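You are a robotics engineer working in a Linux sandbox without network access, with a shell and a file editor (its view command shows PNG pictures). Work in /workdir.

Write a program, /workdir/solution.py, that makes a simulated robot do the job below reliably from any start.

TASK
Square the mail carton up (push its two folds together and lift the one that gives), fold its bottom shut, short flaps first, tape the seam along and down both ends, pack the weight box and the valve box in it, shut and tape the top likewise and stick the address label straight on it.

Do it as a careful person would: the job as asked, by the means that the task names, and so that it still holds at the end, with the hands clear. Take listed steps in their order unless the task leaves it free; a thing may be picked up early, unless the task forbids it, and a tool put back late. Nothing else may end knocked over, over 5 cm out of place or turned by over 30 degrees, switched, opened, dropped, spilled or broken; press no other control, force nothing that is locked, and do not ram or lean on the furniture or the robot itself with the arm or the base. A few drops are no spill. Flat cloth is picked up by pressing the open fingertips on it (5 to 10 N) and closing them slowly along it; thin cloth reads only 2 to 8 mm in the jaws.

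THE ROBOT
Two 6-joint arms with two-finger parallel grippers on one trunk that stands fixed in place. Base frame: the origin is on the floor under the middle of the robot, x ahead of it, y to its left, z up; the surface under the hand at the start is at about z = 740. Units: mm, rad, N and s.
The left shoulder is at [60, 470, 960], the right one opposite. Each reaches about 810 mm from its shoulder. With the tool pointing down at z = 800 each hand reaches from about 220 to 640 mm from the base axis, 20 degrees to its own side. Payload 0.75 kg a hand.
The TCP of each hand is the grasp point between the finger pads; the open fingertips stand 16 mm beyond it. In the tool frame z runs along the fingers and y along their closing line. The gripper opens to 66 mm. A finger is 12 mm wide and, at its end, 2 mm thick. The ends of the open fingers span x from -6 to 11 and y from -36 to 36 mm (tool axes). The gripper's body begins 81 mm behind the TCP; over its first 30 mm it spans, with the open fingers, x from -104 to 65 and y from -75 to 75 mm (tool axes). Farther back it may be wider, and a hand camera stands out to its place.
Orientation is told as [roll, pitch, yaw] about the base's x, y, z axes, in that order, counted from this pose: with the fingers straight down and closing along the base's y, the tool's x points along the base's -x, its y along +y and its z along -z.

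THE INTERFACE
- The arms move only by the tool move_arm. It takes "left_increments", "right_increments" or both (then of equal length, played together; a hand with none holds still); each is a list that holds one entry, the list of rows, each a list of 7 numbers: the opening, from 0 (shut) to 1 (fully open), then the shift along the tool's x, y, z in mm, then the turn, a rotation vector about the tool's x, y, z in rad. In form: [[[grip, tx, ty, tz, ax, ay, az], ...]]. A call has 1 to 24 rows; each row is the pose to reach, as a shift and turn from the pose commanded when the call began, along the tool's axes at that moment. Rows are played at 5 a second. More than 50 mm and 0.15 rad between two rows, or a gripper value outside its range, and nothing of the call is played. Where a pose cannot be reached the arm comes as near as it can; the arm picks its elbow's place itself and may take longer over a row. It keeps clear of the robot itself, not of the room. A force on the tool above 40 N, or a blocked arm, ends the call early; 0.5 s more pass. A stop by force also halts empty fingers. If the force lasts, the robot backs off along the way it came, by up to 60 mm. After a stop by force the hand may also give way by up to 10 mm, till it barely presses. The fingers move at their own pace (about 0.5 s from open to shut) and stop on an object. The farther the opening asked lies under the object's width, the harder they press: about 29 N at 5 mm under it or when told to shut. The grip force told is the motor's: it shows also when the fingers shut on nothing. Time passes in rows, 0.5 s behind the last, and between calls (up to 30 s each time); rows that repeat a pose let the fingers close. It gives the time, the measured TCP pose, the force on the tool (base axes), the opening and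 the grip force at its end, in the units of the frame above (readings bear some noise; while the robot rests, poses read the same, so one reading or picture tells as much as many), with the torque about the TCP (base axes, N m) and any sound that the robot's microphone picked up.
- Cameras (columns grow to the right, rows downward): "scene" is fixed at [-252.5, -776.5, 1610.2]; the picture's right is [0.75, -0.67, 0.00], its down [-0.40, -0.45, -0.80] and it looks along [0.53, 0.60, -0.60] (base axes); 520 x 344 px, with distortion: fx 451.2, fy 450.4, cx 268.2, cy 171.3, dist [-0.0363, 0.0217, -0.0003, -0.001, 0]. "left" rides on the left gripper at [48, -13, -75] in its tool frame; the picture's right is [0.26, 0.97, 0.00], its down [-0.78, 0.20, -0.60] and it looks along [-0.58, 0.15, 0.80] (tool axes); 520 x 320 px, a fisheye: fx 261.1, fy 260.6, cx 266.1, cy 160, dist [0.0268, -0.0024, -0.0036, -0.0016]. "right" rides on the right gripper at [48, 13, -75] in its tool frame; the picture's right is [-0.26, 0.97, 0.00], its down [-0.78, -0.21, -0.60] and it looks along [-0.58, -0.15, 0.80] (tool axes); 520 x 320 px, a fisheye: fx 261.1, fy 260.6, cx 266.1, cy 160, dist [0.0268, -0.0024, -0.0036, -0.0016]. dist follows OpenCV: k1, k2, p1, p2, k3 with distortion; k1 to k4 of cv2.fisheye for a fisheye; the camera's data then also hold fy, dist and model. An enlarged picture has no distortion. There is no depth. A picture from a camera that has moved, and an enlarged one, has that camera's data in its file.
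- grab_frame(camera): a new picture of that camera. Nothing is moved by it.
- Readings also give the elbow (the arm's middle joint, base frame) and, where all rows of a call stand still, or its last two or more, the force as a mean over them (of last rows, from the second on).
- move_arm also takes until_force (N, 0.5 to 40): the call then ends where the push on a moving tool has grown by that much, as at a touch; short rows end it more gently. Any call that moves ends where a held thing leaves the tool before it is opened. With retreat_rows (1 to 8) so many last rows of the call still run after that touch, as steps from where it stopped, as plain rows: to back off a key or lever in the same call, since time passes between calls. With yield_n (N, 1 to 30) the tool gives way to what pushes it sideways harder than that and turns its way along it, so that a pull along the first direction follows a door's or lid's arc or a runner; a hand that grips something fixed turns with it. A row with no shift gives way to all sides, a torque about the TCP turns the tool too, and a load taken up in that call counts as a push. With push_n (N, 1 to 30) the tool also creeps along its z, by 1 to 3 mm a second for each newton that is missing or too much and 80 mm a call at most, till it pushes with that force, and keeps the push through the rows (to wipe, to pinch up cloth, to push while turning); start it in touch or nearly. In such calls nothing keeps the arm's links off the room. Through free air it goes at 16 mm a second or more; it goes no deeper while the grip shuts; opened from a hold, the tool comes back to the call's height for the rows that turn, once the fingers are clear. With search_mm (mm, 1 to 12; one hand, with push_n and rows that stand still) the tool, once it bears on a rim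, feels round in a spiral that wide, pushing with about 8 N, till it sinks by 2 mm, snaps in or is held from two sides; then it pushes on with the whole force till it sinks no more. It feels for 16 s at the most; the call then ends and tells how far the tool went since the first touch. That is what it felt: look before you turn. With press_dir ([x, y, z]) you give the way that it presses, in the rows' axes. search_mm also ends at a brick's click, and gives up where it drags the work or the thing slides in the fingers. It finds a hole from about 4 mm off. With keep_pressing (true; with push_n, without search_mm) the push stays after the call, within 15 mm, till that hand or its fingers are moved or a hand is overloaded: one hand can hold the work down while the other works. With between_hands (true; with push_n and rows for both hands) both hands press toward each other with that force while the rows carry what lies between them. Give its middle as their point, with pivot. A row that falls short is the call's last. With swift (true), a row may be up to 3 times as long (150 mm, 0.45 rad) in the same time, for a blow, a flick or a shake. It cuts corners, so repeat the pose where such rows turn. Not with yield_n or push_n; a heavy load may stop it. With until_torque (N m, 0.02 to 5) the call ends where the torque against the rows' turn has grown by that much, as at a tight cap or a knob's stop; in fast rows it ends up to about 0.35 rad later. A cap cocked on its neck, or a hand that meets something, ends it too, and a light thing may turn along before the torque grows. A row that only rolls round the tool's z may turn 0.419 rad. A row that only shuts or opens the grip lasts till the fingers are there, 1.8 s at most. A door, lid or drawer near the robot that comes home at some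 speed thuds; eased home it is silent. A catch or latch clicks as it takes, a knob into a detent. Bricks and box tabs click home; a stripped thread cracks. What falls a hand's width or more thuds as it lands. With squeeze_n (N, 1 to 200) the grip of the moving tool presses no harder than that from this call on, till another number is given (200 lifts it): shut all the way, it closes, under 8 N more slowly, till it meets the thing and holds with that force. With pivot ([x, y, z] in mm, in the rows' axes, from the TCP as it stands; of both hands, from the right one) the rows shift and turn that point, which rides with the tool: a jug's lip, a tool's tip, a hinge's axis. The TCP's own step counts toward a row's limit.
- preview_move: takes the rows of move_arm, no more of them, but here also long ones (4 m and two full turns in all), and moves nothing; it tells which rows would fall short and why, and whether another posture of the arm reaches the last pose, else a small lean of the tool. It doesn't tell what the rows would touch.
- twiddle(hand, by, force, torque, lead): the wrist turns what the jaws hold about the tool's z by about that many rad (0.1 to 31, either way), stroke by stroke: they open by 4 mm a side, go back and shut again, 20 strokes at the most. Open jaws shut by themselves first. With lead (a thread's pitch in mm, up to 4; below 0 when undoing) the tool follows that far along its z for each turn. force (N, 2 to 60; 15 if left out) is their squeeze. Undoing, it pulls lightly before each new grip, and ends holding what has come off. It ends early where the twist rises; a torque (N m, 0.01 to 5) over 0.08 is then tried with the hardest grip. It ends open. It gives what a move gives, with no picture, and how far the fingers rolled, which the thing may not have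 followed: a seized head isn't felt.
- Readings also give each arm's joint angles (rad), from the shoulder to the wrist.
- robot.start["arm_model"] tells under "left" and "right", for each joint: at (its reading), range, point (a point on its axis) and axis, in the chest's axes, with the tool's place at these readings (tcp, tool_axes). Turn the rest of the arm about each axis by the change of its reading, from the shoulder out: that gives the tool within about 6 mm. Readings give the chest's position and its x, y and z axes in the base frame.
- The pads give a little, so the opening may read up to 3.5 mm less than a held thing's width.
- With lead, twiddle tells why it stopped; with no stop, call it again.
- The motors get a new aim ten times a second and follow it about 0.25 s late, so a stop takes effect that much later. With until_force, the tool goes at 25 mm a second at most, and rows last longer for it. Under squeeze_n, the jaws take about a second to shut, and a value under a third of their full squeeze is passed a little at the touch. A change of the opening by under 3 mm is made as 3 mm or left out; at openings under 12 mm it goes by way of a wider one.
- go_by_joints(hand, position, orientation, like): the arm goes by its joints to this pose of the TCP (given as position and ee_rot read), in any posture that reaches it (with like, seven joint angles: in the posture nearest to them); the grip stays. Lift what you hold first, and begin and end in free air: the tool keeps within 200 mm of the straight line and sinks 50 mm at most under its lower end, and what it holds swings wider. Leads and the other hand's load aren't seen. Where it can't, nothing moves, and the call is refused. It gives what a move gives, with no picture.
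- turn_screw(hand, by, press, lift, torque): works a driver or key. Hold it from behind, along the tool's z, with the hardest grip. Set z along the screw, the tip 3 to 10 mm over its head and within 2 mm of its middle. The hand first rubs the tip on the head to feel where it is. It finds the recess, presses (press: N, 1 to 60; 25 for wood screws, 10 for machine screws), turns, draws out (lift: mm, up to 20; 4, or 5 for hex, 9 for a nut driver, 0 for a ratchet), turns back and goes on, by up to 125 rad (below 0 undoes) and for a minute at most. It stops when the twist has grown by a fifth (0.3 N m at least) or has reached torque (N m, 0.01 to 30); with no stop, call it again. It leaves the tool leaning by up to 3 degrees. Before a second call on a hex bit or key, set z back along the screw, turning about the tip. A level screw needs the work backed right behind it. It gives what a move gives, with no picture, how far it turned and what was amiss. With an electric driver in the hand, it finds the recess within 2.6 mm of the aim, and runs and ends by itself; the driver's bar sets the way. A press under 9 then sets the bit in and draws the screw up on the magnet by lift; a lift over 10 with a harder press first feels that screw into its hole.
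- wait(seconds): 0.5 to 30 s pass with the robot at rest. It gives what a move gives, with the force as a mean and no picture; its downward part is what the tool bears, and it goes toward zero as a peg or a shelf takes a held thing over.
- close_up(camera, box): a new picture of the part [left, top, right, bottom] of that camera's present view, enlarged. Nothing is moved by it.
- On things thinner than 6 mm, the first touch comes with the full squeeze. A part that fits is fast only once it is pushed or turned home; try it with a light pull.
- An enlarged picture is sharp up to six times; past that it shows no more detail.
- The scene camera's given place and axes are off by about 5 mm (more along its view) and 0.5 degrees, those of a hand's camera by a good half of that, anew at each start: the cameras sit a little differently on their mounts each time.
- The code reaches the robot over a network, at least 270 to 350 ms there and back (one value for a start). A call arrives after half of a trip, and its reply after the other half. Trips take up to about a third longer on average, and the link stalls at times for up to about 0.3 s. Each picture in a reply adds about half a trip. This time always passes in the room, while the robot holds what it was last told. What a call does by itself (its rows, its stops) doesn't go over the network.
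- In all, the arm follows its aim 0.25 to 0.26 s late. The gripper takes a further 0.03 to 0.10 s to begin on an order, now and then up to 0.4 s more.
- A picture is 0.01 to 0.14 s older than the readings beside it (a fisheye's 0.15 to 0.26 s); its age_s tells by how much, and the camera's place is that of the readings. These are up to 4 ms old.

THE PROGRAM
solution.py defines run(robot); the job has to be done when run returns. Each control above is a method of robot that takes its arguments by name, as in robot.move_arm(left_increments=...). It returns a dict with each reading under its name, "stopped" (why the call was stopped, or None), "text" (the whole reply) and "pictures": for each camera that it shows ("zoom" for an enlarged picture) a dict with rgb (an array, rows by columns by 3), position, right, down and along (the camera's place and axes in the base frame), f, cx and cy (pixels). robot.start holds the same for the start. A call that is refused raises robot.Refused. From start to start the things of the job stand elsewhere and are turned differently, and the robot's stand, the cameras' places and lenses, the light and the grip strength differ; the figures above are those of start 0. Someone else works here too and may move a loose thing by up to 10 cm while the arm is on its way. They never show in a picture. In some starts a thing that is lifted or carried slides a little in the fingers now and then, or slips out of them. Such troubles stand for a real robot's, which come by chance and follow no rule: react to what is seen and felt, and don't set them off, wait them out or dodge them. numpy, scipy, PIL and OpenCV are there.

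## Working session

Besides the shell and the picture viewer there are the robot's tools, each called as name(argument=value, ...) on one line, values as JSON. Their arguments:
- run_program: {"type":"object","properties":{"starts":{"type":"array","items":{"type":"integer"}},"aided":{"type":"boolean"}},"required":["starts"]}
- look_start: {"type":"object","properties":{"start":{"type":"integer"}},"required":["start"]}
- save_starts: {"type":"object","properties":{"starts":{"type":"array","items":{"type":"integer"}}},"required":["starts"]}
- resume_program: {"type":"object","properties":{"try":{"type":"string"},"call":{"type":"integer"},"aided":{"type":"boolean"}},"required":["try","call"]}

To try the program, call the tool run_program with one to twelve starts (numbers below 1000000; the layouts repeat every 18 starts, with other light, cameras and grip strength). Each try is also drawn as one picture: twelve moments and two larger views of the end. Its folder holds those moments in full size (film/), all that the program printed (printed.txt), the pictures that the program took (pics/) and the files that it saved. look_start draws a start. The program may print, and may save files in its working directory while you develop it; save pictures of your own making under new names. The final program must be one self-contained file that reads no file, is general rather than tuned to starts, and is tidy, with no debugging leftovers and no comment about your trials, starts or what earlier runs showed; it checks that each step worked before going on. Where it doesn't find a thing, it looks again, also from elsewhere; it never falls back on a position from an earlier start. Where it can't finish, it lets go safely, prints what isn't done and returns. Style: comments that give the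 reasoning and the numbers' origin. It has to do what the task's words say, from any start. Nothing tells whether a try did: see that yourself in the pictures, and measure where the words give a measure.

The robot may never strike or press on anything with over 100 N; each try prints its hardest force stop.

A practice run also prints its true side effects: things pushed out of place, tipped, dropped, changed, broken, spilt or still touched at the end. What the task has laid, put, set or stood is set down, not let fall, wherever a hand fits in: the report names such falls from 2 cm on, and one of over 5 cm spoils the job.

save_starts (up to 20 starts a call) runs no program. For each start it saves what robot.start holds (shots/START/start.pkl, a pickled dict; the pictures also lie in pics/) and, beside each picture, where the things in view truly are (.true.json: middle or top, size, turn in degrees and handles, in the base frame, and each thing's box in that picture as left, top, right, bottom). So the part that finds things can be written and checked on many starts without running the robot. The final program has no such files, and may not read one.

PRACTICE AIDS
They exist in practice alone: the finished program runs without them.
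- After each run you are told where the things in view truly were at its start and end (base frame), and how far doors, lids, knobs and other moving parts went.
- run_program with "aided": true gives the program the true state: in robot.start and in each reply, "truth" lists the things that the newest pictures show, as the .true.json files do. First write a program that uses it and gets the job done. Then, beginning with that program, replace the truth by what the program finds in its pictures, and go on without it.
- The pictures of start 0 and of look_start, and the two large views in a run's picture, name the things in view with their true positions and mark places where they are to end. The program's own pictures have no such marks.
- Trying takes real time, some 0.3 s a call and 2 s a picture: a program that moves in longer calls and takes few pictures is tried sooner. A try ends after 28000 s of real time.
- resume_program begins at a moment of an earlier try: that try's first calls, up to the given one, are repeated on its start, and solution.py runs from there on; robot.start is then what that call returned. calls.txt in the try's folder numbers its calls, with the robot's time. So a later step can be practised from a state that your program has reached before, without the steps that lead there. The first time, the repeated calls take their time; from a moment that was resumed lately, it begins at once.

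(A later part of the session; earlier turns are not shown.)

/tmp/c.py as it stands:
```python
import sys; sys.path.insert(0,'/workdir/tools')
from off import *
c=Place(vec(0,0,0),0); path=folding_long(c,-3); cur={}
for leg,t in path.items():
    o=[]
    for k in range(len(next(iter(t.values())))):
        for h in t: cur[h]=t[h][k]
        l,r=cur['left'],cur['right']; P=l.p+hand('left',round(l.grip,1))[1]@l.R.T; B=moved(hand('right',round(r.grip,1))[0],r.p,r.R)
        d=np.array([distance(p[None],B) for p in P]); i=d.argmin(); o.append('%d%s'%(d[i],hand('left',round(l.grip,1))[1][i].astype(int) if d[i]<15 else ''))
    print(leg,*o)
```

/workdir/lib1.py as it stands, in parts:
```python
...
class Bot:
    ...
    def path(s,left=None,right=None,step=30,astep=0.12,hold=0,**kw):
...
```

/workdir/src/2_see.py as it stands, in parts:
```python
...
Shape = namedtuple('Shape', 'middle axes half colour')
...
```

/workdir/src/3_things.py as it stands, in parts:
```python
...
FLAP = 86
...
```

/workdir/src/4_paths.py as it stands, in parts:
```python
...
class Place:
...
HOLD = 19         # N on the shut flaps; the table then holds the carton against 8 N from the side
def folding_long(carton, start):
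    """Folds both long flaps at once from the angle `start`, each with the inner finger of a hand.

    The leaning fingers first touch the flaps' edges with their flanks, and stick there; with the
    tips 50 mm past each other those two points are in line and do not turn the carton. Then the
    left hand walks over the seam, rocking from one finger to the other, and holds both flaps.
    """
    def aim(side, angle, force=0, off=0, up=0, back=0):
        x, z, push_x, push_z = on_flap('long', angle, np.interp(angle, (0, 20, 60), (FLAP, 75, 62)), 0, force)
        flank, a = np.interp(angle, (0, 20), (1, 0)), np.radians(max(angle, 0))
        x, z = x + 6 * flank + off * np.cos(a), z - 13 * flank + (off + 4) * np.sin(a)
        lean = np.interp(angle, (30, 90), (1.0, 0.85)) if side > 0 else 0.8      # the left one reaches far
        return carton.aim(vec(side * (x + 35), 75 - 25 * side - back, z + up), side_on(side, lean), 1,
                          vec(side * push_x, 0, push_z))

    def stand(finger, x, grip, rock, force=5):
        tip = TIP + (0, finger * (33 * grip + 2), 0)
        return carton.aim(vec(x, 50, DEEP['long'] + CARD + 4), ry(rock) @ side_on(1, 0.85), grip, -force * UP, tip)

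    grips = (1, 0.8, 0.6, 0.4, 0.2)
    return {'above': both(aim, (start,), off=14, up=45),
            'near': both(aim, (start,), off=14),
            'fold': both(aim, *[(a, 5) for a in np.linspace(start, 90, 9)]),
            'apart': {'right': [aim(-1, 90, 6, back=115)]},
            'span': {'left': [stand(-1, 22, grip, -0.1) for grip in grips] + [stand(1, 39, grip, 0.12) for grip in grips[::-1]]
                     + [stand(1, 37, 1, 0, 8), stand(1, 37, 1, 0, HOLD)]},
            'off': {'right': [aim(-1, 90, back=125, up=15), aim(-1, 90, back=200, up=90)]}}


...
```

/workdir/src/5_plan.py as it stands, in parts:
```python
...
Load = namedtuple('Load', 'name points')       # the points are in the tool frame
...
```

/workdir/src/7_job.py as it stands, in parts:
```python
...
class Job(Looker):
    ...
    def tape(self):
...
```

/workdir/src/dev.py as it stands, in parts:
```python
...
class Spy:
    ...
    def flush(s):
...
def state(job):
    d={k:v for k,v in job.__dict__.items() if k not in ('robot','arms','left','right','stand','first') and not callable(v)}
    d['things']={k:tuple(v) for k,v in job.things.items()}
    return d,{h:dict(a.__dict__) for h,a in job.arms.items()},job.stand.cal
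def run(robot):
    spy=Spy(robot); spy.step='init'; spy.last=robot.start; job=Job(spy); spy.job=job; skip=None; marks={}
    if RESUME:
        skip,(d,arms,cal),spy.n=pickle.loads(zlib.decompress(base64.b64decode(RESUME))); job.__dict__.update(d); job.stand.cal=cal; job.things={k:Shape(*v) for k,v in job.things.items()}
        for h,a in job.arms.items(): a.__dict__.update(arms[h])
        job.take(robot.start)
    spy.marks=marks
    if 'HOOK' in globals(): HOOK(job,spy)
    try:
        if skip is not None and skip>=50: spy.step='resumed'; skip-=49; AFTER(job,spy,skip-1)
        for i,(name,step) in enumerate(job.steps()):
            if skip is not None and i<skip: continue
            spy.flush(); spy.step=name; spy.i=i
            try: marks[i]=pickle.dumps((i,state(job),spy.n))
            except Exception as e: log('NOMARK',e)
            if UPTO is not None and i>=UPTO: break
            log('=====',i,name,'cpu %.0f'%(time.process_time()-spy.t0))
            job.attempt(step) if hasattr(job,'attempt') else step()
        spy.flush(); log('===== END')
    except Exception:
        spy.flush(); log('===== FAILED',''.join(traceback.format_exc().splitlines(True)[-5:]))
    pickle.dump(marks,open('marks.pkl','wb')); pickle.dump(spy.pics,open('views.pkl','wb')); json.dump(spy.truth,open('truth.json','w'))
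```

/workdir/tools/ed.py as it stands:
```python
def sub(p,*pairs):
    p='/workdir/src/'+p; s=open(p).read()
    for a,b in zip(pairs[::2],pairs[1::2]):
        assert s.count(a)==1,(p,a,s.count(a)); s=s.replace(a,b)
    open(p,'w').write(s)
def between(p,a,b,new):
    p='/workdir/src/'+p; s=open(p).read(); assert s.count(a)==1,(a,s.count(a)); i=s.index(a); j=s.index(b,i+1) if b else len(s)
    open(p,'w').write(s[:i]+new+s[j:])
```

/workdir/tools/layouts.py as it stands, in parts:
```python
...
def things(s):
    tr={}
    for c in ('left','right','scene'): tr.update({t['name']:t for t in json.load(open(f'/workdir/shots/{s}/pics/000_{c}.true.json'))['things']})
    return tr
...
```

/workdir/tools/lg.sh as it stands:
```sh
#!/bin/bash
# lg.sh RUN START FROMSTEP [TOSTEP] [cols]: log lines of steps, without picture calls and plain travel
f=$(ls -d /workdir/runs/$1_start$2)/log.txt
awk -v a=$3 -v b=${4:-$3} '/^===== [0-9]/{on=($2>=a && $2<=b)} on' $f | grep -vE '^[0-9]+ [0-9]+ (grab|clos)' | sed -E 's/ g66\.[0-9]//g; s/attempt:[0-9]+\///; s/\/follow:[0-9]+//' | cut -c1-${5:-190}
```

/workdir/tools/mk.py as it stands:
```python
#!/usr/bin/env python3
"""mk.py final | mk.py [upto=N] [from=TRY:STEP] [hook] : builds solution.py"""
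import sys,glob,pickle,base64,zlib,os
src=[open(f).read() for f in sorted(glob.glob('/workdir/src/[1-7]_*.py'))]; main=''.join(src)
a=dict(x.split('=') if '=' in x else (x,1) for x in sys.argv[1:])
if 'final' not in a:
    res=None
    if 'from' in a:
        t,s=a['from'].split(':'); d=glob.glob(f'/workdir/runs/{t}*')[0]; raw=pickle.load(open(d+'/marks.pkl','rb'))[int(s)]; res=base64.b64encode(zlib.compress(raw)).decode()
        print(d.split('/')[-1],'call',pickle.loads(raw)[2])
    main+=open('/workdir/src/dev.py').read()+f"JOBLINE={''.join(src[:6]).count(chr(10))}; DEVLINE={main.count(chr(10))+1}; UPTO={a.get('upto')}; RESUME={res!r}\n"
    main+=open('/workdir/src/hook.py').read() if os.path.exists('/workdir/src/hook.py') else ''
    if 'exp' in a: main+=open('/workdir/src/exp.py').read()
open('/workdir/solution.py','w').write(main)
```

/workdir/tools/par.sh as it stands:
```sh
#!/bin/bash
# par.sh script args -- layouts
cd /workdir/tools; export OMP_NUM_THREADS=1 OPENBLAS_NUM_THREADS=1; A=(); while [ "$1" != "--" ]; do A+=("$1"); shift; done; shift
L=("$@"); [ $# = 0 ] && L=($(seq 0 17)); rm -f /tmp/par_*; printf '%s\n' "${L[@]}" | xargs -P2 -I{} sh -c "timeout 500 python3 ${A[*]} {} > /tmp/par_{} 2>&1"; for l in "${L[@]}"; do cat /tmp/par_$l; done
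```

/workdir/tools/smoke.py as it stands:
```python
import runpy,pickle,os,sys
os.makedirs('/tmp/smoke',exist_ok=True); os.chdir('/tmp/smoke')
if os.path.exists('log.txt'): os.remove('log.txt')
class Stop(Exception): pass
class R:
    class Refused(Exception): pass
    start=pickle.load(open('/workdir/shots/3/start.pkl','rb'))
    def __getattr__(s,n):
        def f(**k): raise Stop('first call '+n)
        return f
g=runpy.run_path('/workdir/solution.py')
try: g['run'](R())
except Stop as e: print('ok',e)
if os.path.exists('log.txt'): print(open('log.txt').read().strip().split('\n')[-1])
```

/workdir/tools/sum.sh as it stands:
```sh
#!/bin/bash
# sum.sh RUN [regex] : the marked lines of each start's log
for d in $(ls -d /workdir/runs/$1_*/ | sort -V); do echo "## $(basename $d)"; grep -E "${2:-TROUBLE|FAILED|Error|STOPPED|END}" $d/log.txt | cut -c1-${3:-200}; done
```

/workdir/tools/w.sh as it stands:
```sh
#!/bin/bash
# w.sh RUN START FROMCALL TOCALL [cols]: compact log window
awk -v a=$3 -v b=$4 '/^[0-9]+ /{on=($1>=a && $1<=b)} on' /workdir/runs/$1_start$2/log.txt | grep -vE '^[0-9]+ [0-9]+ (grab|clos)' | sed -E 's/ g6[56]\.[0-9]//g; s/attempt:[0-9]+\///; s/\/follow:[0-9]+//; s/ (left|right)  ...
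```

```bash
cd /workdir/tools && python3 - <<'EOF'
from ed import *
sub('4_paths.py',"np.interp(angle, (0, 20, 60), (FLAP, 75, 62))","np.interp(angle, (0, 20, 70), (FLAP, 75, 57))",
"stand(-1, 22, grip, -0.1)","stand(-1, 27, grip, -0.1)","stand(1, 39, grip, 0.12)","stand(1, 43, grip, 0.12)","[stand(1, 37, 1, 0, 8), stand(1, 37, 1, 0, HOLD)]","[stand(1, 40, 1, 0, 8), stand(1, 40, 1, 0, HOLD)]")
EOF
python3 /tmp/c.py
python3 mk.py && python3 smoke.py && time ./par.sh dry2.py 17 -- 1 2 4 6 7 9 | cut -c1-700
```

```text
above 156
near 156
fold 129 92 60 41 29 23 19 15 12[-15 -57 -32]
apart 74
span 73 73 73 73 73 73 66 60 56 56 55 55
off 67 160
Stop: first call move_arm
L 1 cpu 35 robot 1088 s  |2: drag[350 -90  0] |4: B>400,-186,25 |6: B>410,-214,28 gun[0 0] |7: U>400,-200,25 |9: w[285  0  0] g0,0.15,0,0 b0 u10 r12 |10: v[285  0  0] g0,0.15,0,0 b0 u10 r12 |12: gun[0 0] r:slack=2@tape
L 2 cpu 43 robot 1138 s  |1: w[365 260  0] g0,0.15,0,0 b0 u10 r7 |2: drag[350 -90  0] |4: B>400,-179,25 r:slack=5@handle |6: B>400,-214,28 gun[0 0] r:slack=5@tape |7: U>400,-193,25 |9: w[285  0  0] g0,0.15,0,0 b0 u10 r12 |10: v[285  0  0] g0,0.15,0,0 b0 u10 r12 |12: U>420,-193,28 gun[0 0] r:slack=1@tape
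L 4 cpu 33 robot 1160 s  |2: drag[450 -46  0] |4: B>400,-179,25 |6: B>410,-207,28 gun[-20 -19] gun[ 0 -79] r:slack=1@tape |7: U>400,-193,25 |9: w[360 30  0] g0,0.15,0,0 b0 u10 r12 |10: v[345 30  0] g0,0.15,0,0 b0 u10 r12 |12: U>420,-193,28 gun[0 0] r:slack=4@tape
L 6 cpu 55 robot 1125 s  |1: v[300 355  0] g45,0.15,0,0 b50 u10 r12 |2: drag[400 -200  13] |3: (60, 0.4) |4: B>400,-179,25 |6: B>410,-214,28 gun[0 0] r:slack=5@tape |7: U>400,-193,25 |9: w[285  0  0] g0,0.15,0,0 b0 u10 r12 |10: v[285  0  0] g0,0.15,0,0 b0 u10 r12 |12: U>420,-200,28 gun[0 0] 
L 7 cpu 32 robot 1076 s  |2: drag[375 -134  -6] |4: B>400,-186,25 r:slack=2@handle |6: B>410,-214,28 gun[20 -20] r:slack=5@tape |7: U>400,-200,25 |9: w[285  0  0] g0,0.15,0,0 b0 u10 r12 |10: v[285  0  0] g0,0.15,0,0 b0 u10 r12 |12: gun[0 0] 
L 9 cpu 68 robot 1135 s  |2: drag[375 -200  13] l:slack=5@close_in l:plat=-2@lay_out |4: B>400,-179,25 |6: B>400,-207,28 gun[0 0] r:slack=2@tape |7: U>390,-186,22 |9: w[285 15  0] g0,0.15,0,0 b0 u55 r12 |10: v[285 15  0] g0,0.15,0,0 b0 u10 r12 |12: U>420,-200,28 gun[0 0] 
real	2m47.954s
user	4m25.227s
sys	0m0.521s
```

run_program(starts=[1,2,4,6,7,9], aided=true)

```text
start 1: the program ran to its end; ended at 564 s after 233 calls; force stops 0; side effects: none; picture: runs/075_start1/film.png
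truly, at the start (base frame, mm): mail carton middle [390.0, -115.0, 742.0], turned -90.0 degrees; weight box middle [392.0, 224.0, 758.0], turned 154.0 degrees; mail carton inside top [345.0, -115.0, 828.0], turned -90.0 degrees; valve box middle [342.0, 80.0, 760.0], turned 106.0 degrees; address label middle [515.0, 130.0, 815.0], turned -90.0 degrees; mail carton left bottom flap middle [300.0, -80.0, 749.0], turned to 0.0 degrees (shut 90.0, open 0.0); mail carton left wall middle [390.0, -80.0, 749.0], turned to 2.0 degrees (shut 90.0, open 0.0); mail carton front bottom flap middle [296.0, -115.0, 742.0], turned to 0.0 degrees (shut 90.0, open 0.0); mail carton left top flap middle [480.0, -80.0, 749.0], turned to 0.0 degrees (shut 90.0, open 0.0); mail carton front top flap middle [484.0, -115.0, 742.0], turned to 0.0 degrees (shut 90.0, open 0.0); mail carton back bottom flap middle [296.0, -285.0, 752.0], turned to 0.0 degrees (shut 90.0, open 0.0); mail carton back wall middle [390.0, -285.0, 752.0], turned to 178.0 degrees (shut 90.0, open 0.0); mail carton back top flap middle [484.0, -285.0, 752.0], turned to 0.0 degrees (shut 90.0, open 0.0); label feeder middle [541.0, 130.0, 777.0], turned -90.0 degrees
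truly, at the end (base frame, mm): mail carton middle [363.0, -161.0, 742.0], turned -91.0 degrees; weight box middle [433.0, 306.0, 758.0], turned 90.0 degrees; valve box middle [300.0, 396.0, 760.0], turned 91.0 degrees; address label middle [515.0, 130.0, 815.0], turned -90.0 degrees; red tape gun middle [364.0, -556.0, 769.0], turned 10.0 degrees; mail carton right wall middle [360.0, -283.0, 829.0], turned to 90.2 degrees (shut 90.0, open 0.0); mail carton right bottom flap middle [270.0, -281.0, 829.0], turned to 0.0 degrees (shut 90.0, open 0.0); mail carton right top flap middle [450.0, -285.0, 829.0], turned to 0.0 degrees (shut 90.0, open 0.0); mail carton back wall middle [363.0, -161.0, 915.0], turned to 89.8 degrees (shut 90.0, open 0.0); mail carton back bottom flap middle [269.0, -159.0, 915.0], turned to 0.0 degrees (shut 90.0, open 0.0); mail carton back top flap middle [456.0, -163.0, 915.0], turned to 0.0 degrees (shut 90.0, open 0.0)
truly, parts that move: mail carton left bottom flap turns from 90 (shut) to 0 (open) degrees: 0 at the start, 0 to 0 on the way, -0 at the end; mail carton left wall turns from 90 (shut) to 0 (open) degrees: 2 at the start, 2 to 133.3 on the way, 90.2 at the end; mail carton front bottom flap turns from 90 (shut) to 0 (open) degrees: 0 at the start, 0 to 0 on the way, 0 at the end; mail carton left top flap turns from 90 (shut) to 0 (open) degrees: 0 at the start, 0 to 0 on the way, -0 at the end; mail carton front top flap turns from 90 (shut) to 0 (open) degrees: 0 at the start, 0 to 0 on the way, 0 at the end; mail carton back bottom flap turns from 90 (shut) to 0 (open) degrees: 0 at the start, 0 to 0 on the way, 0 at the end; mail carton back wall turns from 90 (shut) to 0 (open) degrees: 178 at the start, 46.7 to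 178 on the way, 89.8 at the end; mail carton back top flap turns from 90 (shut) to 0 (open) degrees: 0 at the start, 0 to 0 on the way, 0 at the end
Trouble: the carton is not to be seen.
Trouble: the carton is not to be seen.
Trouble: the carton is not to be seen.
Trouble: the carton is not to be seen.
Trouble: the carton is not to be seen.

start 2: the program ran to its end; ended at 593 s after 230 calls; force stops 0; side effects: mo carton back bottom is still touched; mo carton front bottom is still touched; mo gun is still touched; picture: runs/075_start2/film.png
truly, at the start (base frame, mm): mail carton middle [390.0, -115.0, 742.0], turned -90.0 degrees; weight box middle [400.0, 64.0, 758.0], turned 26.0 degrees; mail carton inside top [345.0, -115.0, 828.0], turned -90.0 degrees; valve box middle [287.0, 93.0, 760.0], turned -92.0 degrees; address label middle [515.0, 130.0, 815.0], turned -90.0 degrees; mail carton left bottom flap middle [300.0, -80.0, 749.0], turned to 0.0 degrees (shut 90.0, open 0.0); mail carton front bottom flap middle [296.0, -115.0, 742.0], turned to 0.0 degrees (shut 90.0, open 0.0); label feeder middle [541.0, 130.0, 777.0], turned -90.0 degrees; mail carton left wall middle [390.0, -80.0, 749.0], turned to 2.0 degrees (shut 90.0, open 0.0); mail carton back bottom flap middle [296.0, -285.0, 752.0], turned to 0.0 degrees (shut 90.0, open 0.0); mail carton left top flap middle [480.0, -80.0, 749.0], turned to 0.0 degrees (shut 90.0, open 0.0); mail carton back wall middle [390.0, -285.0, 752.0], turned to 178.0 degrees (shut 90.0, open 0.0); mail carton right bottom flap middle [300.0, -320.0, 745.0], turned to -0.0 degrees (shut 90.0, open 0.0); mail carton front top flap middle [484.0, -115.0, 742.0], turned to 0.0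 degrees (shut 90.0, open 0.0); mail carton right wall middle [390.0, -320.0, 745.0], turned to 2.0 degrees (shut 90.0, open 0.0); mail carton back top flap middle [484.0, -285.0, 752.0], turned to 0.0 degrees (shut 90.0, open 0.0)
truly, at the end (base frame, mm): mail carton middle [326.0, -259.0, 876.0], turned -58.0 degrees; weight box middle [357.0, 260.0, 758.0], turned 0.0 degrees; mail carton inside top [399.0, -212.0, 921.0], turned -58.0 degrees; valve box middle [359.0, 438.0, 760.0], turned -179.0 degrees; address label middle [515.0, 130.0, 815.0], turned -90.0 degrees; mail carton left bottom flap middle [357.0, -148.0, 922.0], turned to 91.7 degrees (shut 90.0, open 0.0); red tape gun middle [371.0, -554.0, 913.0], turned 10.0 degrees; mail carton back bottom flap middle [438.0, -192.0, 927.0], turned to 90.4 degrees (shut 90.0, open 0.0); mail carton front bottom flap middle [362.0, -236.0, 927.0], turned to 90.4 degrees (shut 90.0, open 0.0); mail carton left wall middle [335.0, -111.0, 876.0], turned to 88.8 degrees (shut 90.0, open 0.0); mail carton back wall middle [474.0, -169.0, 876.0], turned to 91.2 degrees (shut 90.0, open 0.0); mail carton right bottom flap middle [443.0, -280.0, 921.0], turned to 93.2 degrees (shut 90.0, open 0.0); mail carton front top flap middle [326.0, -259.0, 783.0], turned to 0.3 degrees (shut 90.0, open 0.0); mail carton right wall middle [465.0, -317.0, 876.0], turned to 88.8 degrees (shut 90.0, open 0.0); mail carton right top flap middle [465.0, -317.0, 787.0], turned to 0.0 degrees (shut 90.0, open 0.0); label feeder middle [541.0, 130.0, 777.0], turned -90.0 degrees
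truly, parts that move: mail carton left bottom flap turns from 90 (shut) to 0 (open) degrees: 0 at the start, 0 to 146.9 on the way, 91.7 at the end; mail carton front bottom flap turns from 90 (shut) to 0 (open) degrees: 0 at the start, 0 to 90.4 on the way, 90.4 at the end; mail carton left wall turns from 90 (shut) to 0 (open) degrees: 2 at the start, 2 to 133.2 on the way, 88.8 at the end; mail carton back bottom flap turns from 90 (shut) to 0 (open) degrees: 0 at the start, 0 to 90.4 on the way, 90.4 at the end; mail carton left top flap turns from 90 (shut) to 0 (open) degrees: 0 at the start, 0 to 0 on the way, -0 at the end; mail carton back wall turns from 90 (shut) to 0 (open) degrees: 178 at the start, 46.8 to 178 on the way, 91.2 at the end; mail carton right bottom flap turns from 90 (shut) to 0 (open) degrees: -0 at the start, -0 to 153 on the way, 93.2 at the end; mail carton front top flap turns from 90 (shut) to 0 (open) degrees: 0 at the start, 0 to 0.4 on the way, 0.3 at the end

start 4: the program ran to its end; ended at 615 s after 246 calls; force stops 0; side effects: mo carton back bottom is still touched; mo carton front bottom is still touched; mo gun is still touched; picture: runs/075_start4/film.png
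truly, at the start (base frame, mm): weight box middle [406.0, 116.0, 758.0], turned 19.0 degrees; mail carton inside top [445.0, -65.0, 828.0], turned -90.0 degrees; valve box middle [373.0, 236.0, 760.0], turned -99.0 degrees; address label middle [615.0, 180.0, 815.0], turned -90.0 degrees; mail carton front bottom flap middle [396.0, -65.0, 742.0], turned to 0.0 degrees (shut 90.0, open 0.0); mail carton left bottom flap middle [400.0, -30.0, 749.0], turned to 0.0 degrees (shut 90.0, open 0.0); mail carton back bottom flap middle [396.0, -235.0, 752.0], turned to 0.0 degrees (shut 90.0, open 0.0); mail carton right bottom flap middle [400.0, -270.0, 745.0], turned to -0.0 degrees (shut 90.0, open 0.0); mail carton left wall middle [490.0, -30.0, 749.0], turned to 2.0 degrees (shut 90.0, open 0.0); mail carton back wall middle [490.0, -235.0, 752.0], turned to 178.0 degrees (shut 90.0, open 0.0); mail carton right wall middle [490.0, -270.0, 745.0], turned to 2.0 degrees (shut 90.0, open 0.0); mail carton left top flap middle [580.0, -30.0, 749.0], turned to 0.0 degrees (shut 90.0, open 0.0); mail carton front top flap middle [584.0, -65.0, 742.0], turned to 0.0 degrees (shut 90.0, open 0.0)
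truly, at the end (base frame, mm): mail carton middle [334.0, -253.0, 876.0], turned -57.0 degrees; weight box middle [360.0, 310.0, 758.0], turned 0.0 degrees; mail carton inside top [406.0, -206.0, 921.0], turned -57.0 degrees; valve box middle [362.0, 487.0, 760.0], turned -180.0 degrees; address label middle [615.0, 180.0, 815.0], turned -90.0 degrees; mail carton left bottom flap middle [364.0, -144.0, 923.0], turned to 90.7 degrees (shut 90.0, open 0.0); mail carton back bottom flap middle [447.0, -188.0, 927.0], turned to 90.3 degrees (shut 90.0, open 0.0); red tape gun middle [449.0, -522.0, 912.0], turned 10.0 degrees; mail carton front bottom flap middle [370.0, -230.0, 927.0], turned to 90.3 degrees (shut 90.0, open 0.0); mail carton left wall middle [342.0, -107.0, 876.0], turned to 87.8 degrees (shut 90.0, open 0.0); mail carton back wall middle [483.0, -165.0, 876.0], turned to 92.2 degrees (shut 90.0, open 0.0); mail carton right bottom flap middle [452.0, -274.0, 921.0], turned to 93.3 degrees (shut 90.0, open 0.0); mail carton left top flap middle [342.0, -107.0, 786.0], turned to -0.0 degrees (shut 90.0, open 0.0); mail carton right wall middle [474.0, -311.0, 876.0], turned to 87.8 degrees (shut 90.0, open 0.0); mail carton front top flap middle [334.0, -253.0, 783.0], turned to 0.0 degrees (shut 90.0, open 0.0); mail carton right top flap middle [474.0, -311.0, 787.0], turned to 0.0 degrees (shut 90.0, open 0.0)
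truly, parts that move: mail carton front bottom flap turns from 90 (shut) to 0 (open) degrees: 0 at the start, 0 to 90.3 on the way, 90.3 at the end; mail carton left bottom flap turns from 90 (shut) to 0 (open) degrees: 0 at the start, 0 to 147.2 on the way, 90.7 at the end; mail carton back bottom flap turns from 90 (shut) to 0 (open) degrees: 0 at the start, -0.7 to 90.3 on the way, 90.3 at the end; mail carton right bottom flap turns from 90 (shut) to 0 (open) degrees: -0 at the start, -0 to 153.3 on the way, 93.3 at the end; mail carton left wall turns from 90 (shut) to 0 (open) degrees: 2 at the start, 2 to 134.6 on the way, 87.8 at the end; mail carton back wall turns from 90 (shut) to 0 (open) degrees: 178 at the start, 45.4 to 178 on the way, 92.2 at the end; mail carton right wall turns from 90 (shut) to 0 (open) degrees: 2 at the start, 2 to 134.6 on the way, 87.8 at the end; mail carton left top flap turns from 90 (shut) to 0 (open) degrees: 0 at the start, 0 to 0 on the way, -0 at the end

start 6: the program ran to its end; ended at 849 s after 333 calls; force stops 4, the hardest at 47 N; side effects: mo carton back bottom is still touched; mo carton front bottom is still touched; mo gun is still touched; picture: runs/075_start6/film.png
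truly, at the start (base frame, mm): mail carton middle [390.0, -215.0, 742.0], turned -90.0 degrees; weight box middle [355.0, 58.0, 758.0], turned 87.0 degrees; mail carton inside top [345.0, -215.0, 828.0], turned -90.0 degrees; valve box middle [280.0, 20.0, 760.0], turned -86.0 degrees; address label middle [515.0, 30.0, 815.0], turned -90.0 degrees; label feeder middle [541.0, 30.0, 777.0], turned -90.0 degrees; mail carton left wall middle [390.0, -180.0, 749.0], turned to 2.0 degrees (shut 90.0, open 0.0); mail carton left bottom flap middle [300.0, -180.0, 749.0], turned to 0.0 degrees (shut 90.0, open 0.0); mail carton back wall middle [390.0, -385.0, 752.0], turned to 178.0 degrees (shut 90.0, open 0.0); mail carton left top flap middle [480.0, -180.0, 749.0], turned to 0.0 degrees (shut 90.0, open 0.0); mail carton back bottom flap middle [296.0, -385.0, 752.0], turned to 0.0 degrees (shut 90.0, open 0.0); mail carton front bottom flap middle [296.0, -215.0, 742.0], turned to 0.0 degrees (shut 90.0, open 0.0); mail carton right wall middle [390.0, -420.0, 745.0], turned to 2.0 degrees (shut 90.0, open 0.0); mail carton right bottom flap middle [300.0, -420.0, 745.0], turned to -0.0 degrees (shut 90.0, open 0.0); mail carton back top flap middle [484.0, -385.0, 752.0], turned to 0.0 degrees (shut 90.0, open 0.0); mail carton front top flap middle [484.0, -215.0, 742.0], turned to 0.0 degrees (shut 90.0, open 0.0)
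truly, at the end (base frame, mm): mail carton middle [337.0, -266.0, 876.0], turned -54.0 degrees; weight box middle [362.0, 223.0, 758.0], turned 0.0 degrees; mail carton inside top [407.0, -215.0, 921.0], turned -54.0 degrees; valve box middle [297.0, 354.0, 760.0], turned 1.0 degrees; address label middle [515.0, 30.0, 815.0], turned -90.0 degrees; mail carton left bottom flap middle [362.0, -154.0, 923.0], turned to 90.8 degrees (shut 90.0, open 0.0); mail carton back bottom flap middle [446.0, -194.0, 927.0], turned to 90.3 degrees (shut 90.0, open 0.0); red tape gun middle [373.0, -657.0, 912.0], turned 10.0 degrees; mail carton front bottom flap middle [372.0, -240.0, 927.0], turned to 90.3 degrees (shut 90.0, open 0.0); mail carton left wall middle [338.0, -118.0, 876.0], turned to 88.1 degrees (shut 90.0, open 0.0); mail carton back wall middle [481.0, -169.0, 876.0], turned to 91.9 degrees (shut 90.0, open 0.0); mail carton right bottom flap middle [456.0, -280.0, 921.0], turned to 92.6 degrees (shut 90.0, open 0.0); mail carton right wall middle [480.0, -316.0, 876.0], turned to 88.1 degrees (shut 90.0, open 0.0); mail carton front top flap middle [337.0, -265.0, 783.0], turned to 1.1 degrees (shut 90.0, open 0.0); mail carton right top flap middle [480.0, -316.0, 787.0], turned to 0.0 degrees (shut 90.0, open 0.0); label feeder middle [541.0, 30.0, 777.0], turned -90.0 degrees
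truly, parts that move: mail carton left wall turns from 90 (shut) to 0 (open) degrees: 2 at the start, 2 to 135 on the way, 88.1 at the end; mail carton left bottom flap turns from 90 (shut) to 0 (open) degrees: 0 at the start, 0 to 147.7 on the way, 90.8 at the end; mail carton back wall turns from 90 (shut) to 0 (open) degrees: 178 at the start, 45 to 178 on the way, 91.9 at the end; mail carton left top flap turns from 90 (shut) to 0 (open) degrees: 0 at the start, 0 to 2.2 on the way, 1.3 at the end; mail carton back bottom flap turns from 90 (shut) to 0 (open) degrees: 0 at the start, -1.4 to 90.3 on the way, 90.3 at the end; mail carton front bottom flap turns from 90 (shut) to 0 (open) degrees: 0 at the start, -1.4 to 90.3 on the way, 90.3 at the end; mail carton right wall turns from 90 (shut) to 0 (open) degrees: 2 at the start, 2 to 135 on the way, 88.1 at the end; mail carton right bottom flap turns from 90 (shut) to 0 (open) degrees: -0 at the start, -0.1 to 152 on the way, 92.6 at the end
Trouble: an arm was stopped on its way.
Trouble: an arm was stopped on its way.
Trouble: an arm was stopped on its way.
Trouble: an arm was stopped on its way.

start 7: the program ran to its end; ended at 566 s after 227 calls; force stops 0; side effects: mo carton back bottom is still touched; mo carton front bottom is still touched; mo gun is still touched; picture: runs/075_start7/film.png
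truly, at the start (base frame, mm): mail carton middle [413.0, -110.0, 742.0], turned -93.0 degrees; weight box middle [408.0, 106.0, 758.0], turned 16.0 degrees; mail carton inside top [369.0, -108.0, 828.0], turned -93.0 degrees; valve box middle [266.0, 86.0, 760.0], turned -86.0 degrees; address label middle [528.0, 152.0, 815.0], turned -94.0 degrees; label feeder middle [554.0, 150.0, 777.0], turned -94.0 degrees; mail carton left bottom flap middle [325.0, -70.0, 749.0], turned to 0.0 degrees (shut 90.0, open 0.0); mail carton left wall middle [415.0, -75.0, 749.0], turned to 2.0 degrees (shut 90.0, open 0.0); mail carton front bottom flap middle [320.0, -105.0, 742.0], turned to 0.0 degrees (shut 90.0, open 0.0); mail carton back bottom flap middle [311.0, -275.0, 752.0], turned to 0.0 degrees (shut 90.0, open 0.0); mail carton left top flap middle [505.0, -79.0, 749.0], turned to 0.0 degrees (shut 90.0, open 0.0); mail carton right bottom flap middle [313.0, -310.0, 745.0], turned to -0.0 degrees (shut 90.0, open 0.0); mail carton back wall middle [405.0, -280.0, 752.0], turned to 178.0 degrees (shut 90.0, open 0.0); mail carton front top flap middle [507.0, -115.0, 742.0], turned to 0.0 degrees (shut 90.0, open 0.0); mail carton right wall middle [403.0, -315.0, 745.0], turned to 2.0 degrees (shut 90.0, open 0.0); mail carton back top flap middle [499.0, -284.0, 752.0], turned to 0.0 degrees (shut 90.0, open 0.0)
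truly, at the end (base frame, mm): mail carton middle [342.0, -265.0, 876.0], turned -56.0 degrees; weight box middle [364.0, 285.0, 758.0], turned 0.0 degrees; mail carton inside top [413.0, -216.0, 921.0], turned -56.0 degrees; valve box middle [365.0, 461.0, 760.0], turned 1.0 degrees; address label middle [528.0, 152.0, 815.0], turned -94.0 degrees; mail carton left bottom flap middle [369.0, -151.0, 921.0], turned to 93.2 degrees (shut 90.0, open 0.0); mail carton back bottom flap middle [449.0, -191.0, 927.0], turned to 90.5 degrees (shut 90.0, open 0.0); red tape gun middle [424.0, -540.0, 911.0], turned 24.0 degrees; mail carton front bottom flap middle [377.0, -241.0, 927.0], turned to 90.5 degrees (shut 90.0, open 0.0); mail carton left wall middle [345.0, -115.0, 876.0], turned to 90.0 degrees (shut 90.0, open 0.0); mail carton back wall middle [485.0, -167.0, 876.0], turned to 90.0 degrees (shut 90.0, open 0.0); mail carton right bottom flap middle [458.0, -281.0, 921.0], turned to 93.2 degrees (shut 90.0, open 0.0); mail carton right wall middle [482.0, -316.0, 876.0], turned to 90.0 degrees (shut 90.0, open 0.0); mail carton front top flap middle [342.0, -265.0, 783.0], turned to 0.4 degrees (shut 90.0, open 0.0); mail carton right top flap middle [482.0, -317.0, 787.0], turned to 0.0 degrees (shut 90.0, open 0.0); label feeder middle [554.0, 150.0, 777.0], turned -94.0 degrees
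truly, parts that move: mail carton left bottom flap turns from 90 (shut) to 0 (open) degrees: 0 at the start, 0 to 147 on the way, 93.2 at the end; mail carton left wall turns from 90 (shut) to 0 (open) degrees: 2 at the start, 2 to 133.2 on the way, 90 at the end; mail carton front bottom flap turns from 90 (shut) to 0 (open) degrees: 0 at the start, 0 to 90.5 on the way, 90.5 at the end; mail carton back bottom flap turns from 90 (shut) to 0 (open) degrees: 0 at the start, 0 to 90.5 on the way, 90.5 at the end; mail carton left top flap turns from 90 (shut) to 0 (open) degrees: 0 at the start, 0 to 0 on the way, -0 at the end; mail carton right bottom flap turns from 90 (shut) to 0 (open) degrees: -0 at the start, -0 to 153.1 on the way, 93.2 at the end; mail carton back wall turns from 90 (shut) to 0 (open) degrees: 178 at the start, 46.8 to 178 on the way, 90 at the end; mail carton front top flap turns from 90 (shut) to 0 (open) degrees: 0 at the start, 0 to 0.8 on the way, 0.4 at the end

start 9: the program ran to its end; ended at 691 s after 263 calls; force stops 0; side effects: mo carton back bottom is still touched; mo carton front bottom is still touched; mo gun is still touched; picture: runs/075_start9/film.png
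truly, at the start (base frame, mm): mail carton middle [372.0, -240.0, 742.0], turned -91.0 degrees; weight box middle [263.0, 119.0, 758.0], turned -79.0 degrees; mail carton inside top [327.0, -240.0, 828.0], turned -91.0 degrees; valve box middle [293.0, -25.0, 760.0], turned 91.0 degrees; address label middle [487.0, 9.0, 815.0], turned -58.0 degrees; mail carton back top flap middle [464.0, -411.0, 752.0], turned to 0.0 degrees (shut 90.0, open 0.0); mail carton back wall middle [370.0, -410.0, 752.0], turned to 178.0 degrees (shut 90.0, open 0.0); mail carton front top flap middle [466.0, -241.0, 742.0], turned to 0.0 degrees (shut 90.0, open 0.0); mail carton left top flap middle [462.0, -206.0, 749.0], turned to 0.0 degrees (shut 90.0, open 0.0); label feeder middle [509.0, 23.0, 777.0], turned -58.0 degrees; mail carton left wall middle [372.0, -205.0, 749.0], turned to 2.0 degrees (shut 90.0, open 0.0); mail carton back bottom flap middle [276.0, -409.0, 752.0], turned to 0.0 degrees (shut 90.0, open 0.0); leaflet middle [726.0, -311.0, 873.0], turned -107.0 degrees; mail carton front bottom flap middle [278.0, -239.0, 742.0], turned to 0.0 degrees (shut 90.0, open 0.0); mail carton left bottom flap middle [282.0, -204.0, 749.0], turned to 0.0 degrees (shut 90.0, open 0.0); red tape gun middle [463.0, -683.0, 769.0], turned 19.0 degrees
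truly, at the end (base frame, mm): mail carton middle [333.0, -268.0, 876.0], turned -57.0 degrees; mail carton inside top [405.0, -220.0, 921.0], turned -57.0 degrees; valve box middle [361.0, 217.0, 760.0], turned -180.0 degrees; address label middle [487.0, 9.0, 815.0], turned -58.0 degrees; mail carton left bottom flap middle [361.0, -151.0, 923.0], turned to 90.8 degrees (shut 90.0, open 0.0); red tape gun middle [467.0, -679.0, 908.0], turned 19.0 degrees; mail carton back bottom flap middle [438.0, -191.0, 927.0], turned to 90.3 degrees (shut 90.0, open 0.0); mail carton left wall middle [336.0, -116.0, 876.0], turned to 92.1 degrees (shut 90.0, open 0.0); mail carton front bottom flap middle [369.0, -244.0, 927.0], turned to 90.4 degrees (shut 90.0, open 0.0); mail carton back wall middle [474.0, -167.0, 876.0], turned to 87.9 degrees (shut 90.0, open 0.0); mail carton right bottom flap middle [446.0, -284.0, 921.0], turned to 93.4 degrees (shut 90.0, open 0.0); mail carton left top flap middle [336.0, -116.0, 786.0], turned to -0.0 degrees (shut 90.0, open 0.0); mail carton back top flap middle [474.0, -167.0, 783.0], turned to 0.6 degrees (shut 90.0, open 0.0); mail carton front top flap middle [333.0, -268.0, 783.0], turned to 0.6 degrees (shut 90.0, open 0.0); mail carton right wall middle [471.0, -319.0, 876.0], turned to 92.1 degrees (shut 90.0, open 0.0); mail carton right top flap middle [471.0, -319.0, 787.0], turned to 0.0 degrees (shut 90.0, open 0.0)
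truly, parts that move: mail carton back top flap turns from 90 (shut) to 0 (open) degrees: 0 at the start, 0 to 0.8 on the way, 0.6 at the end; mail carton back wall turns from 90 (shut) to 0 (open) degrees: 178 at the start, 45.5 to 178 on the way, 87.9 at the end; mail carton front top flap turns from 90 (shut) to 0 (open) degrees: 0 at the start, -0.3 to 0.6 on the way, 0.6 at the end; mail carton left top flap turns from 90 (shut) to 0 (open) degrees: 0 at the start, 0 to 0 on the way, -0 at the end; mail carton left wall turns from 90 (shut) to 0 (open) degrees: 2 at the start, 2 to 134.5 on the way, 92.1 at the end; mail carton back bottom flap turns from 90 (shut) to 0 (open) degrees: 0 at the start, 0 to 90.3 on the way, 90.3 at the end; mail carton front bottom flap turns from 90 (shut) to 0 (open) degrees: 0 at the start, 0 to 90.4 on the way, 90.4 at the end; mail carton left bottom flap turns from 90 (shut) to 0 (open) degrees: 0 at the start, 0 to 147.3 on the way, 90.8 at the end
Trouble: the carton did not slide along.
Trouble: an arm fell short.
```

```bash
cd /workdir && tail -5 runs/075_start2/log.txt | cut -c1-200; tools/sum.sh 075 'TROUBLE|STOPPED' 230 | sed -E "s/, 'check:-[0-9]+'//; s/'//g"
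```

```text
  File "solution.py", line 2185, in taped
    spy.flush(); spy.marks[50+getattr(spy,'i',0)]=pickle.dumps((50+getattr(spy,'i',0),state(job),spy.n)); r=tape(); spy.flush(); return r
                                                  ~~~~~~~~~~~~^^^^^^^^^^^^^^^^^^^^^^^^^^^^^^^^^^^^^^^^^^
_pickle.PicklingError: Can't pickle <class '<run_path>.Load'>: import of module '<run_path>' failed

## 075_start1
@ TROUBLE the carton is not to be seen [stand_up:284, handle:187, close_in:48, glance:-28, look:-35]
@ TROUBLE the carton is not to be seen [stand_up:284, handle:187, close_in:48, glance:-28, look:-35]
@ TROUBLE the carton is not to be seen [stand_up:284, handle:187, close_in:48, glance:-28, look:-35]
@ TROUBLE the carton is not to be seen [stand_up:284, handle:187, close_in:48, glance:-28, look:-35]
@ TROUBLE the carton is not to be seen [stand_up:284, handle:187, close_in:48, glance:-28, look:-35]
## 075_start2
## 075_start4
## 075_start6
90 223 lay_out:244/follow:30 l[285 -111 763] e[0 0 0] F[-4 9 4] g40.8 r[289 -320 770] e[0 0 0] F[2 -1 8] g39.3 STOPPED stopped in row 4 (right hand): the force on the tool passed its limit at 40 N (the reading | C[392, -213, 742] 
@ TROUBLE an arm was stopped on its way [lay_out:244, follow:30, move:-1189, play:-1218]
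112 283 lay_out:244/follow:30 l[285 -109 764] e[0 0 0] F[-5 12 1] g38.5 r[287 -319 770] e[0 0 0] F[-2 -2 10] g39.3 STOPPED stopped in row 5 (right hand): the force on the tool passed its limit at 47 N (the reading | C[392, -213, 7
@ TROUBLE an arm was stopped on its way [lay_out:244, follow:30, move:-1189, play:-1218]
136 345 lay_out:244/follow:30 l[287 -109 763] e[0 0 0] F[6 -10 5] g38.2 r[289 -320 769] e[0 0 0] F[-3 -3 11] g39.1 STOPPED stopped in row 5 (right hand): the force on the tool passed its limit at 47 N (the reading | C[393, -212, 7
@ TROUBLE an arm was stopped on its way [lay_out:244, follow:30, move:-1189, play:-1218]
161 409 lay_out:244/follow:30 l[287 -110 765] e[0 0 0] F[-5 13 1] g38.5 r[295 -320 770] e[0 0 0] F[8 0 4] g39.6 STOPPED stopped in row 4 (right hand): the force on the tool passed its limit at 40 N (the reading | C[396, -210, 742]
@ TROUBLE an arm was stopped on its way [lay_out:244, follow:30, move:-1189, play:-1218]
## 075_start7
## 075_start9
@ TROUBLE the carton did not slide along [lay_out:248]
@ TROUBLE an arm fell short [stand_up:284, handle:187, close_in:43, approach:-173, travel:-182, swing:-1175, arrive:-1166]
```

```bash
cd /workdir && python3 - <<'EOF'
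import sys; sys.path.insert(0,'tools')
from ed import *
sub('dev.py',"    d['things']={k:tuple(v) for k,v in job.things.items()}\n","    d['things']={k:tuple(v) for k,v in job.things.items()}; d['loads']={k:tuple(v) for k,v in job.loads.items()}; d['views']=[]\n",
"job.things={k:Shape(*v) for k,v in job.things.items()}","job.things={k:Shape(*v) for k,v in job.things.items()}; job.loads={k:Load(*v) for k,v in job.loads.items()}")
sub('hook.py',"spy.flush(); spy.marks[50+getattr(spy,'i',0)]=pickle.dumps((50+getattr(spy,'i',0),state(job),spy.n)); r=tape()","r=tape()")
EOF
tools/lg.sh 075 1 4 4 150 | grep -E '^@ look' | head -5 | cut -c1-130; tools/w.sh 075 6 76 91 200; tools/lg.sh 075 9 2 2 170 | grep -vE 'rest:|back_out' | head -42 | sed -E 's/^([0-9]+) [0-9]+ ([a-z_]+:-?[0-9]+\/)?/\1 /; s/ t90//; s/ [bflr][bt]-?0\b//g; s/ g[0-9.]+//g'
```

```text
@ look carton [359 -161 -2 89] err [-3.7 0.5 -0.6] n178 w0.00 s1.0 | K[363 -161 829] y-1 t0 bb0 bt0 fb0 ft0 lb-0 lt-0 lw90 rb0 rt0
@ look carton [359 -160 -2 89] err [-3.9 1.5 -0.5] n285 w0.00 s2.7 | K[363 -161 829] y-1 t0 bb0 bt0 fb0 ft0 lb-0 lt-0 lw90 rb0 rt0
@ look carton [360 -162 -1 90] err [-3.1 -1.3 -0.2] n686 w0.00 s0.3 | K[363 -161 829] y-1 t0 bb0 bt0 fb0 ft0 lb-0 lt-0 lw90 rb0 rt
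@ look carton [359 -161 -2 90] err [-3.7 -0.2 -0.5] n175 w0.00 s1.0 | K[363 -161 829] y-1 t0 bb0 bt0 fb0 ft0 lb-0 lt-0 lw90 rb0 rt
@ look carton [359 -160 -1 89] err [-3.9 1. -0.4] n278 w0.00 s2.8 | K[363 -161 829] y-1 t0 bb0 bt0 fb0 ft0 lb-0 lt-0 lw90 rb0 rt0
76 close_in:43 r[288 -320 874] e[2 0 -2] F[1 0 4] g40.0
@ look carton [391 -217 0 2] err [1.5 -1.5 -0.2] n682 w0.00 s0.3 | C[390, -215, 742] y0 t0 lw2
81 close_in:47 l[287 -112 779] e[0 0 0] F[-7 15 2] g41.0 r[288 -319 778] e[2 0 -1] F[-6 -2 2] g40.0
82 close_in:47 r[285 -320 779] e[-1 0 -1] F[5 2 -5] g40.0
83 close_in:47 l[285 -109 775] e[-2 2 -4] F[8 -19 -3] g41.0
84 close_in:47 l[285 -112 781] e[-2 0 2] F[-1 1 -6] g41.0
@ look carton [391 -217 0 2] err [0.6 -1.7 -0.2] n546 w0.00 s0.2 | C[390, -215, 742] y0 t0 lw2
88 lay_out:244 l[287 -115 787] e[1 -2 7] F[-5 14 0] g41.0 r[285 -321 779] e[0 0 -1] F[4 2 -5] g40.0
89 lay_out:244 l[285 -111 763] e[-1 1 -3] F[3 -7 13] g41.0 r[286 -321 769] e[1 0 4] F[-6 -6 33] g39.1
90 lay_out:244 l[285 -111 763] e[0 0 0] F[-4 9 4] g40.8 r[289 -320 770] e[0 0 0] F[2 -1 8] g39.3 STOPPED  4 (right hand): the force on the tool passed its limit at 40 N (the reading | C[392, -213, 742
@ TROUBLE an arm was stopped on its way ['lay_out:244', 'follow:30', 'move:-1189', 'play:-1218']
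91 back_out:532 r[289 -327 818] e[0 -1 -2] F[0 0 -6] g40.0 | C[392, -213, 742] y1 t0 lw2
===== 2 lay the carton out cpu 19
71 close_in:43 l[275 -132 875] e[1 1 -1] F[3 -6 3] | C[372, -240, 742] y-1 t0 lw2
72 close_in:43 r[275 -341 873] e[2 0 -3] F[1 -1 5]
@ look carton [379 -237 -1 2] err [6.9 3.2 0.5] n665 w0.00 s0.3 | C[372, -240, 742] y-1 t0 lw2
77 close_in:47 l[275 -133 778] e[1 0 -1] F[-7 20 2] r[275 -343 777] e[2 -1 -2] F[0 1 -5]
78 close_in:47 l[274 -133 782] e[0 0 3] F[-4 9 -2] r[273 -342 779] e[0 -1 0] F[5 1 -6]
79 close_in:47 l[274 -135 780] e[0 -2 1] F[8 -18 -3]
80 close_in:47 l[274 -133 777] e[0 0 -2] F[7 -18 -3] r[272 -341 780] e[-1 0 1] F[-5 -1 3]
@ look carton [378 -237 0 2] err [6. 2.5 0.8] n509 w0.00 s0.2 | C[372, -240, 742] y-1 t0 lw2
84 lay_out:244 l[274 -132 775] e[0 1 -5] F[9 -20 -4] r[273 -340 780] e[1 1 1] F[0 0 2]
85 lay_out:244 l[272 -132 763] e[-1 1 -2] F[3 -9 16] r[275 -340 770] e[2 1 5] F[-1 -8 37] | C[372, -240, 742] y-1 t0 bb1 lw2
86 lay_out:244 l[261 -117 764] e[12 7 -2] F[11 -14 6] r[298 -327 770] e[0 -1 4] F[-14 -8 28] | C[377, -211, 742] y9 t0 lw2
87 lay_out:246 l[248 -119 867] e[-1 4 -8] F[-1 1 -4] r[297 -329 874] e[-1 -3 -1] F[-1 0 -6] | C[378, -210, 742] y9 t0 lw2
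88 lay_out:247 l[236 -53 938] e[-2 4 -8] F[4 -14 1]
89 lay_out:247 r[195 -340 1018] e[1 -6 -1] F[2 0 -6]
@ look carton [386 -207 9 2] err [7.7 2.9 0.1] n663 w0.00 s0.4 | C[378, -210, 742] y9 t0 lw2
@ TROUBLE the carton did not slide along ['lay_out:248', 'check:-1451']
97 lay_out:220 l[196 -113 934] e[1 3 -7] F[-4 16 -2] | C[378, -210, 742] y9 t0 lw2
98 lay_out:220 r[246 -431 1011] e[-2 -6 -1] F[5 1 2]
@ look carton [385 -207 9 2] err [7.5 2.9 -0. ] n728 w0.00 s0.3 | C[378, -210, 742] y9 t0 lw2
102 close_in:43 l[300 -112 869] e[0 3 -6] F[-7 18 -2]
103 close_in:43 r[331 -323 877] e[-2 -2 2] F[-4 -2 1]
@ look carton [385 -206 9 2] err [7. 4.5 -0.4] n609 w0.00 s0.3 | C[378, -210, 742] y9 t0 lw2
108 close_in:47 l[300 -113 776] e[0 2 -4] F[4 -8 -5] r[333 -322 778] e[1 -1 -1] F[1 1 3]
109 close_in:47 l[301 -115 780] e[1 0 1] F[5 -12 -4] r[332 -321 778] e[-1 0 -1] F[7 1 -6]
@ look carton [384 -207 9 2] err [5.7 2.8 0.1] n497 w0.00 s0.3 | C[378, -210, 742] y9 t0 lw2
113 lay_out:244 l[299 -114 777] e[1 1 -2] F[8 -19 -3] r[331 -320 779] e[0 1 0] F[5 3 -4]
114 lay_out:244 l[298 -114 763] e[0 1 -2] F[4 -9 15] r[332 -320 770] e[0 1 5] F[-3 -3 30] | C[378, -210, 742] y9 t0 lw2
115 lay_out:244 l[273 -102 763] e[5 3 -2] F[8 -14 2] r[302 -312 770] e[9 -1 5] F[12 -2 12] | C[353, -202, 742] y7 t0 lw2
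116 lay_out:246 l[268 -103 874] e[0 2 -2] F[0 2 -4] r[293 -312 873] e[0 -1 -2] F[0 1 -6] | C[351, -202, 742] y7 t0 lw2
117 lay_out:247 l[168 -101 935] e[1 3 -3] F[3 -16 1]
118 lay_out:247 r[220 -429 1005] e[0 -2 -4] F[0 2 -4]
@ look carton [357 -200 7 2] err [6.4 2.3 0.1] n689 w0.00 s0.5 | C[351, -202, 742] y7 t0 lw2
NOMARK Can't pickle <class '<run_path>.View'>: import of module '<run_path>' failed
```

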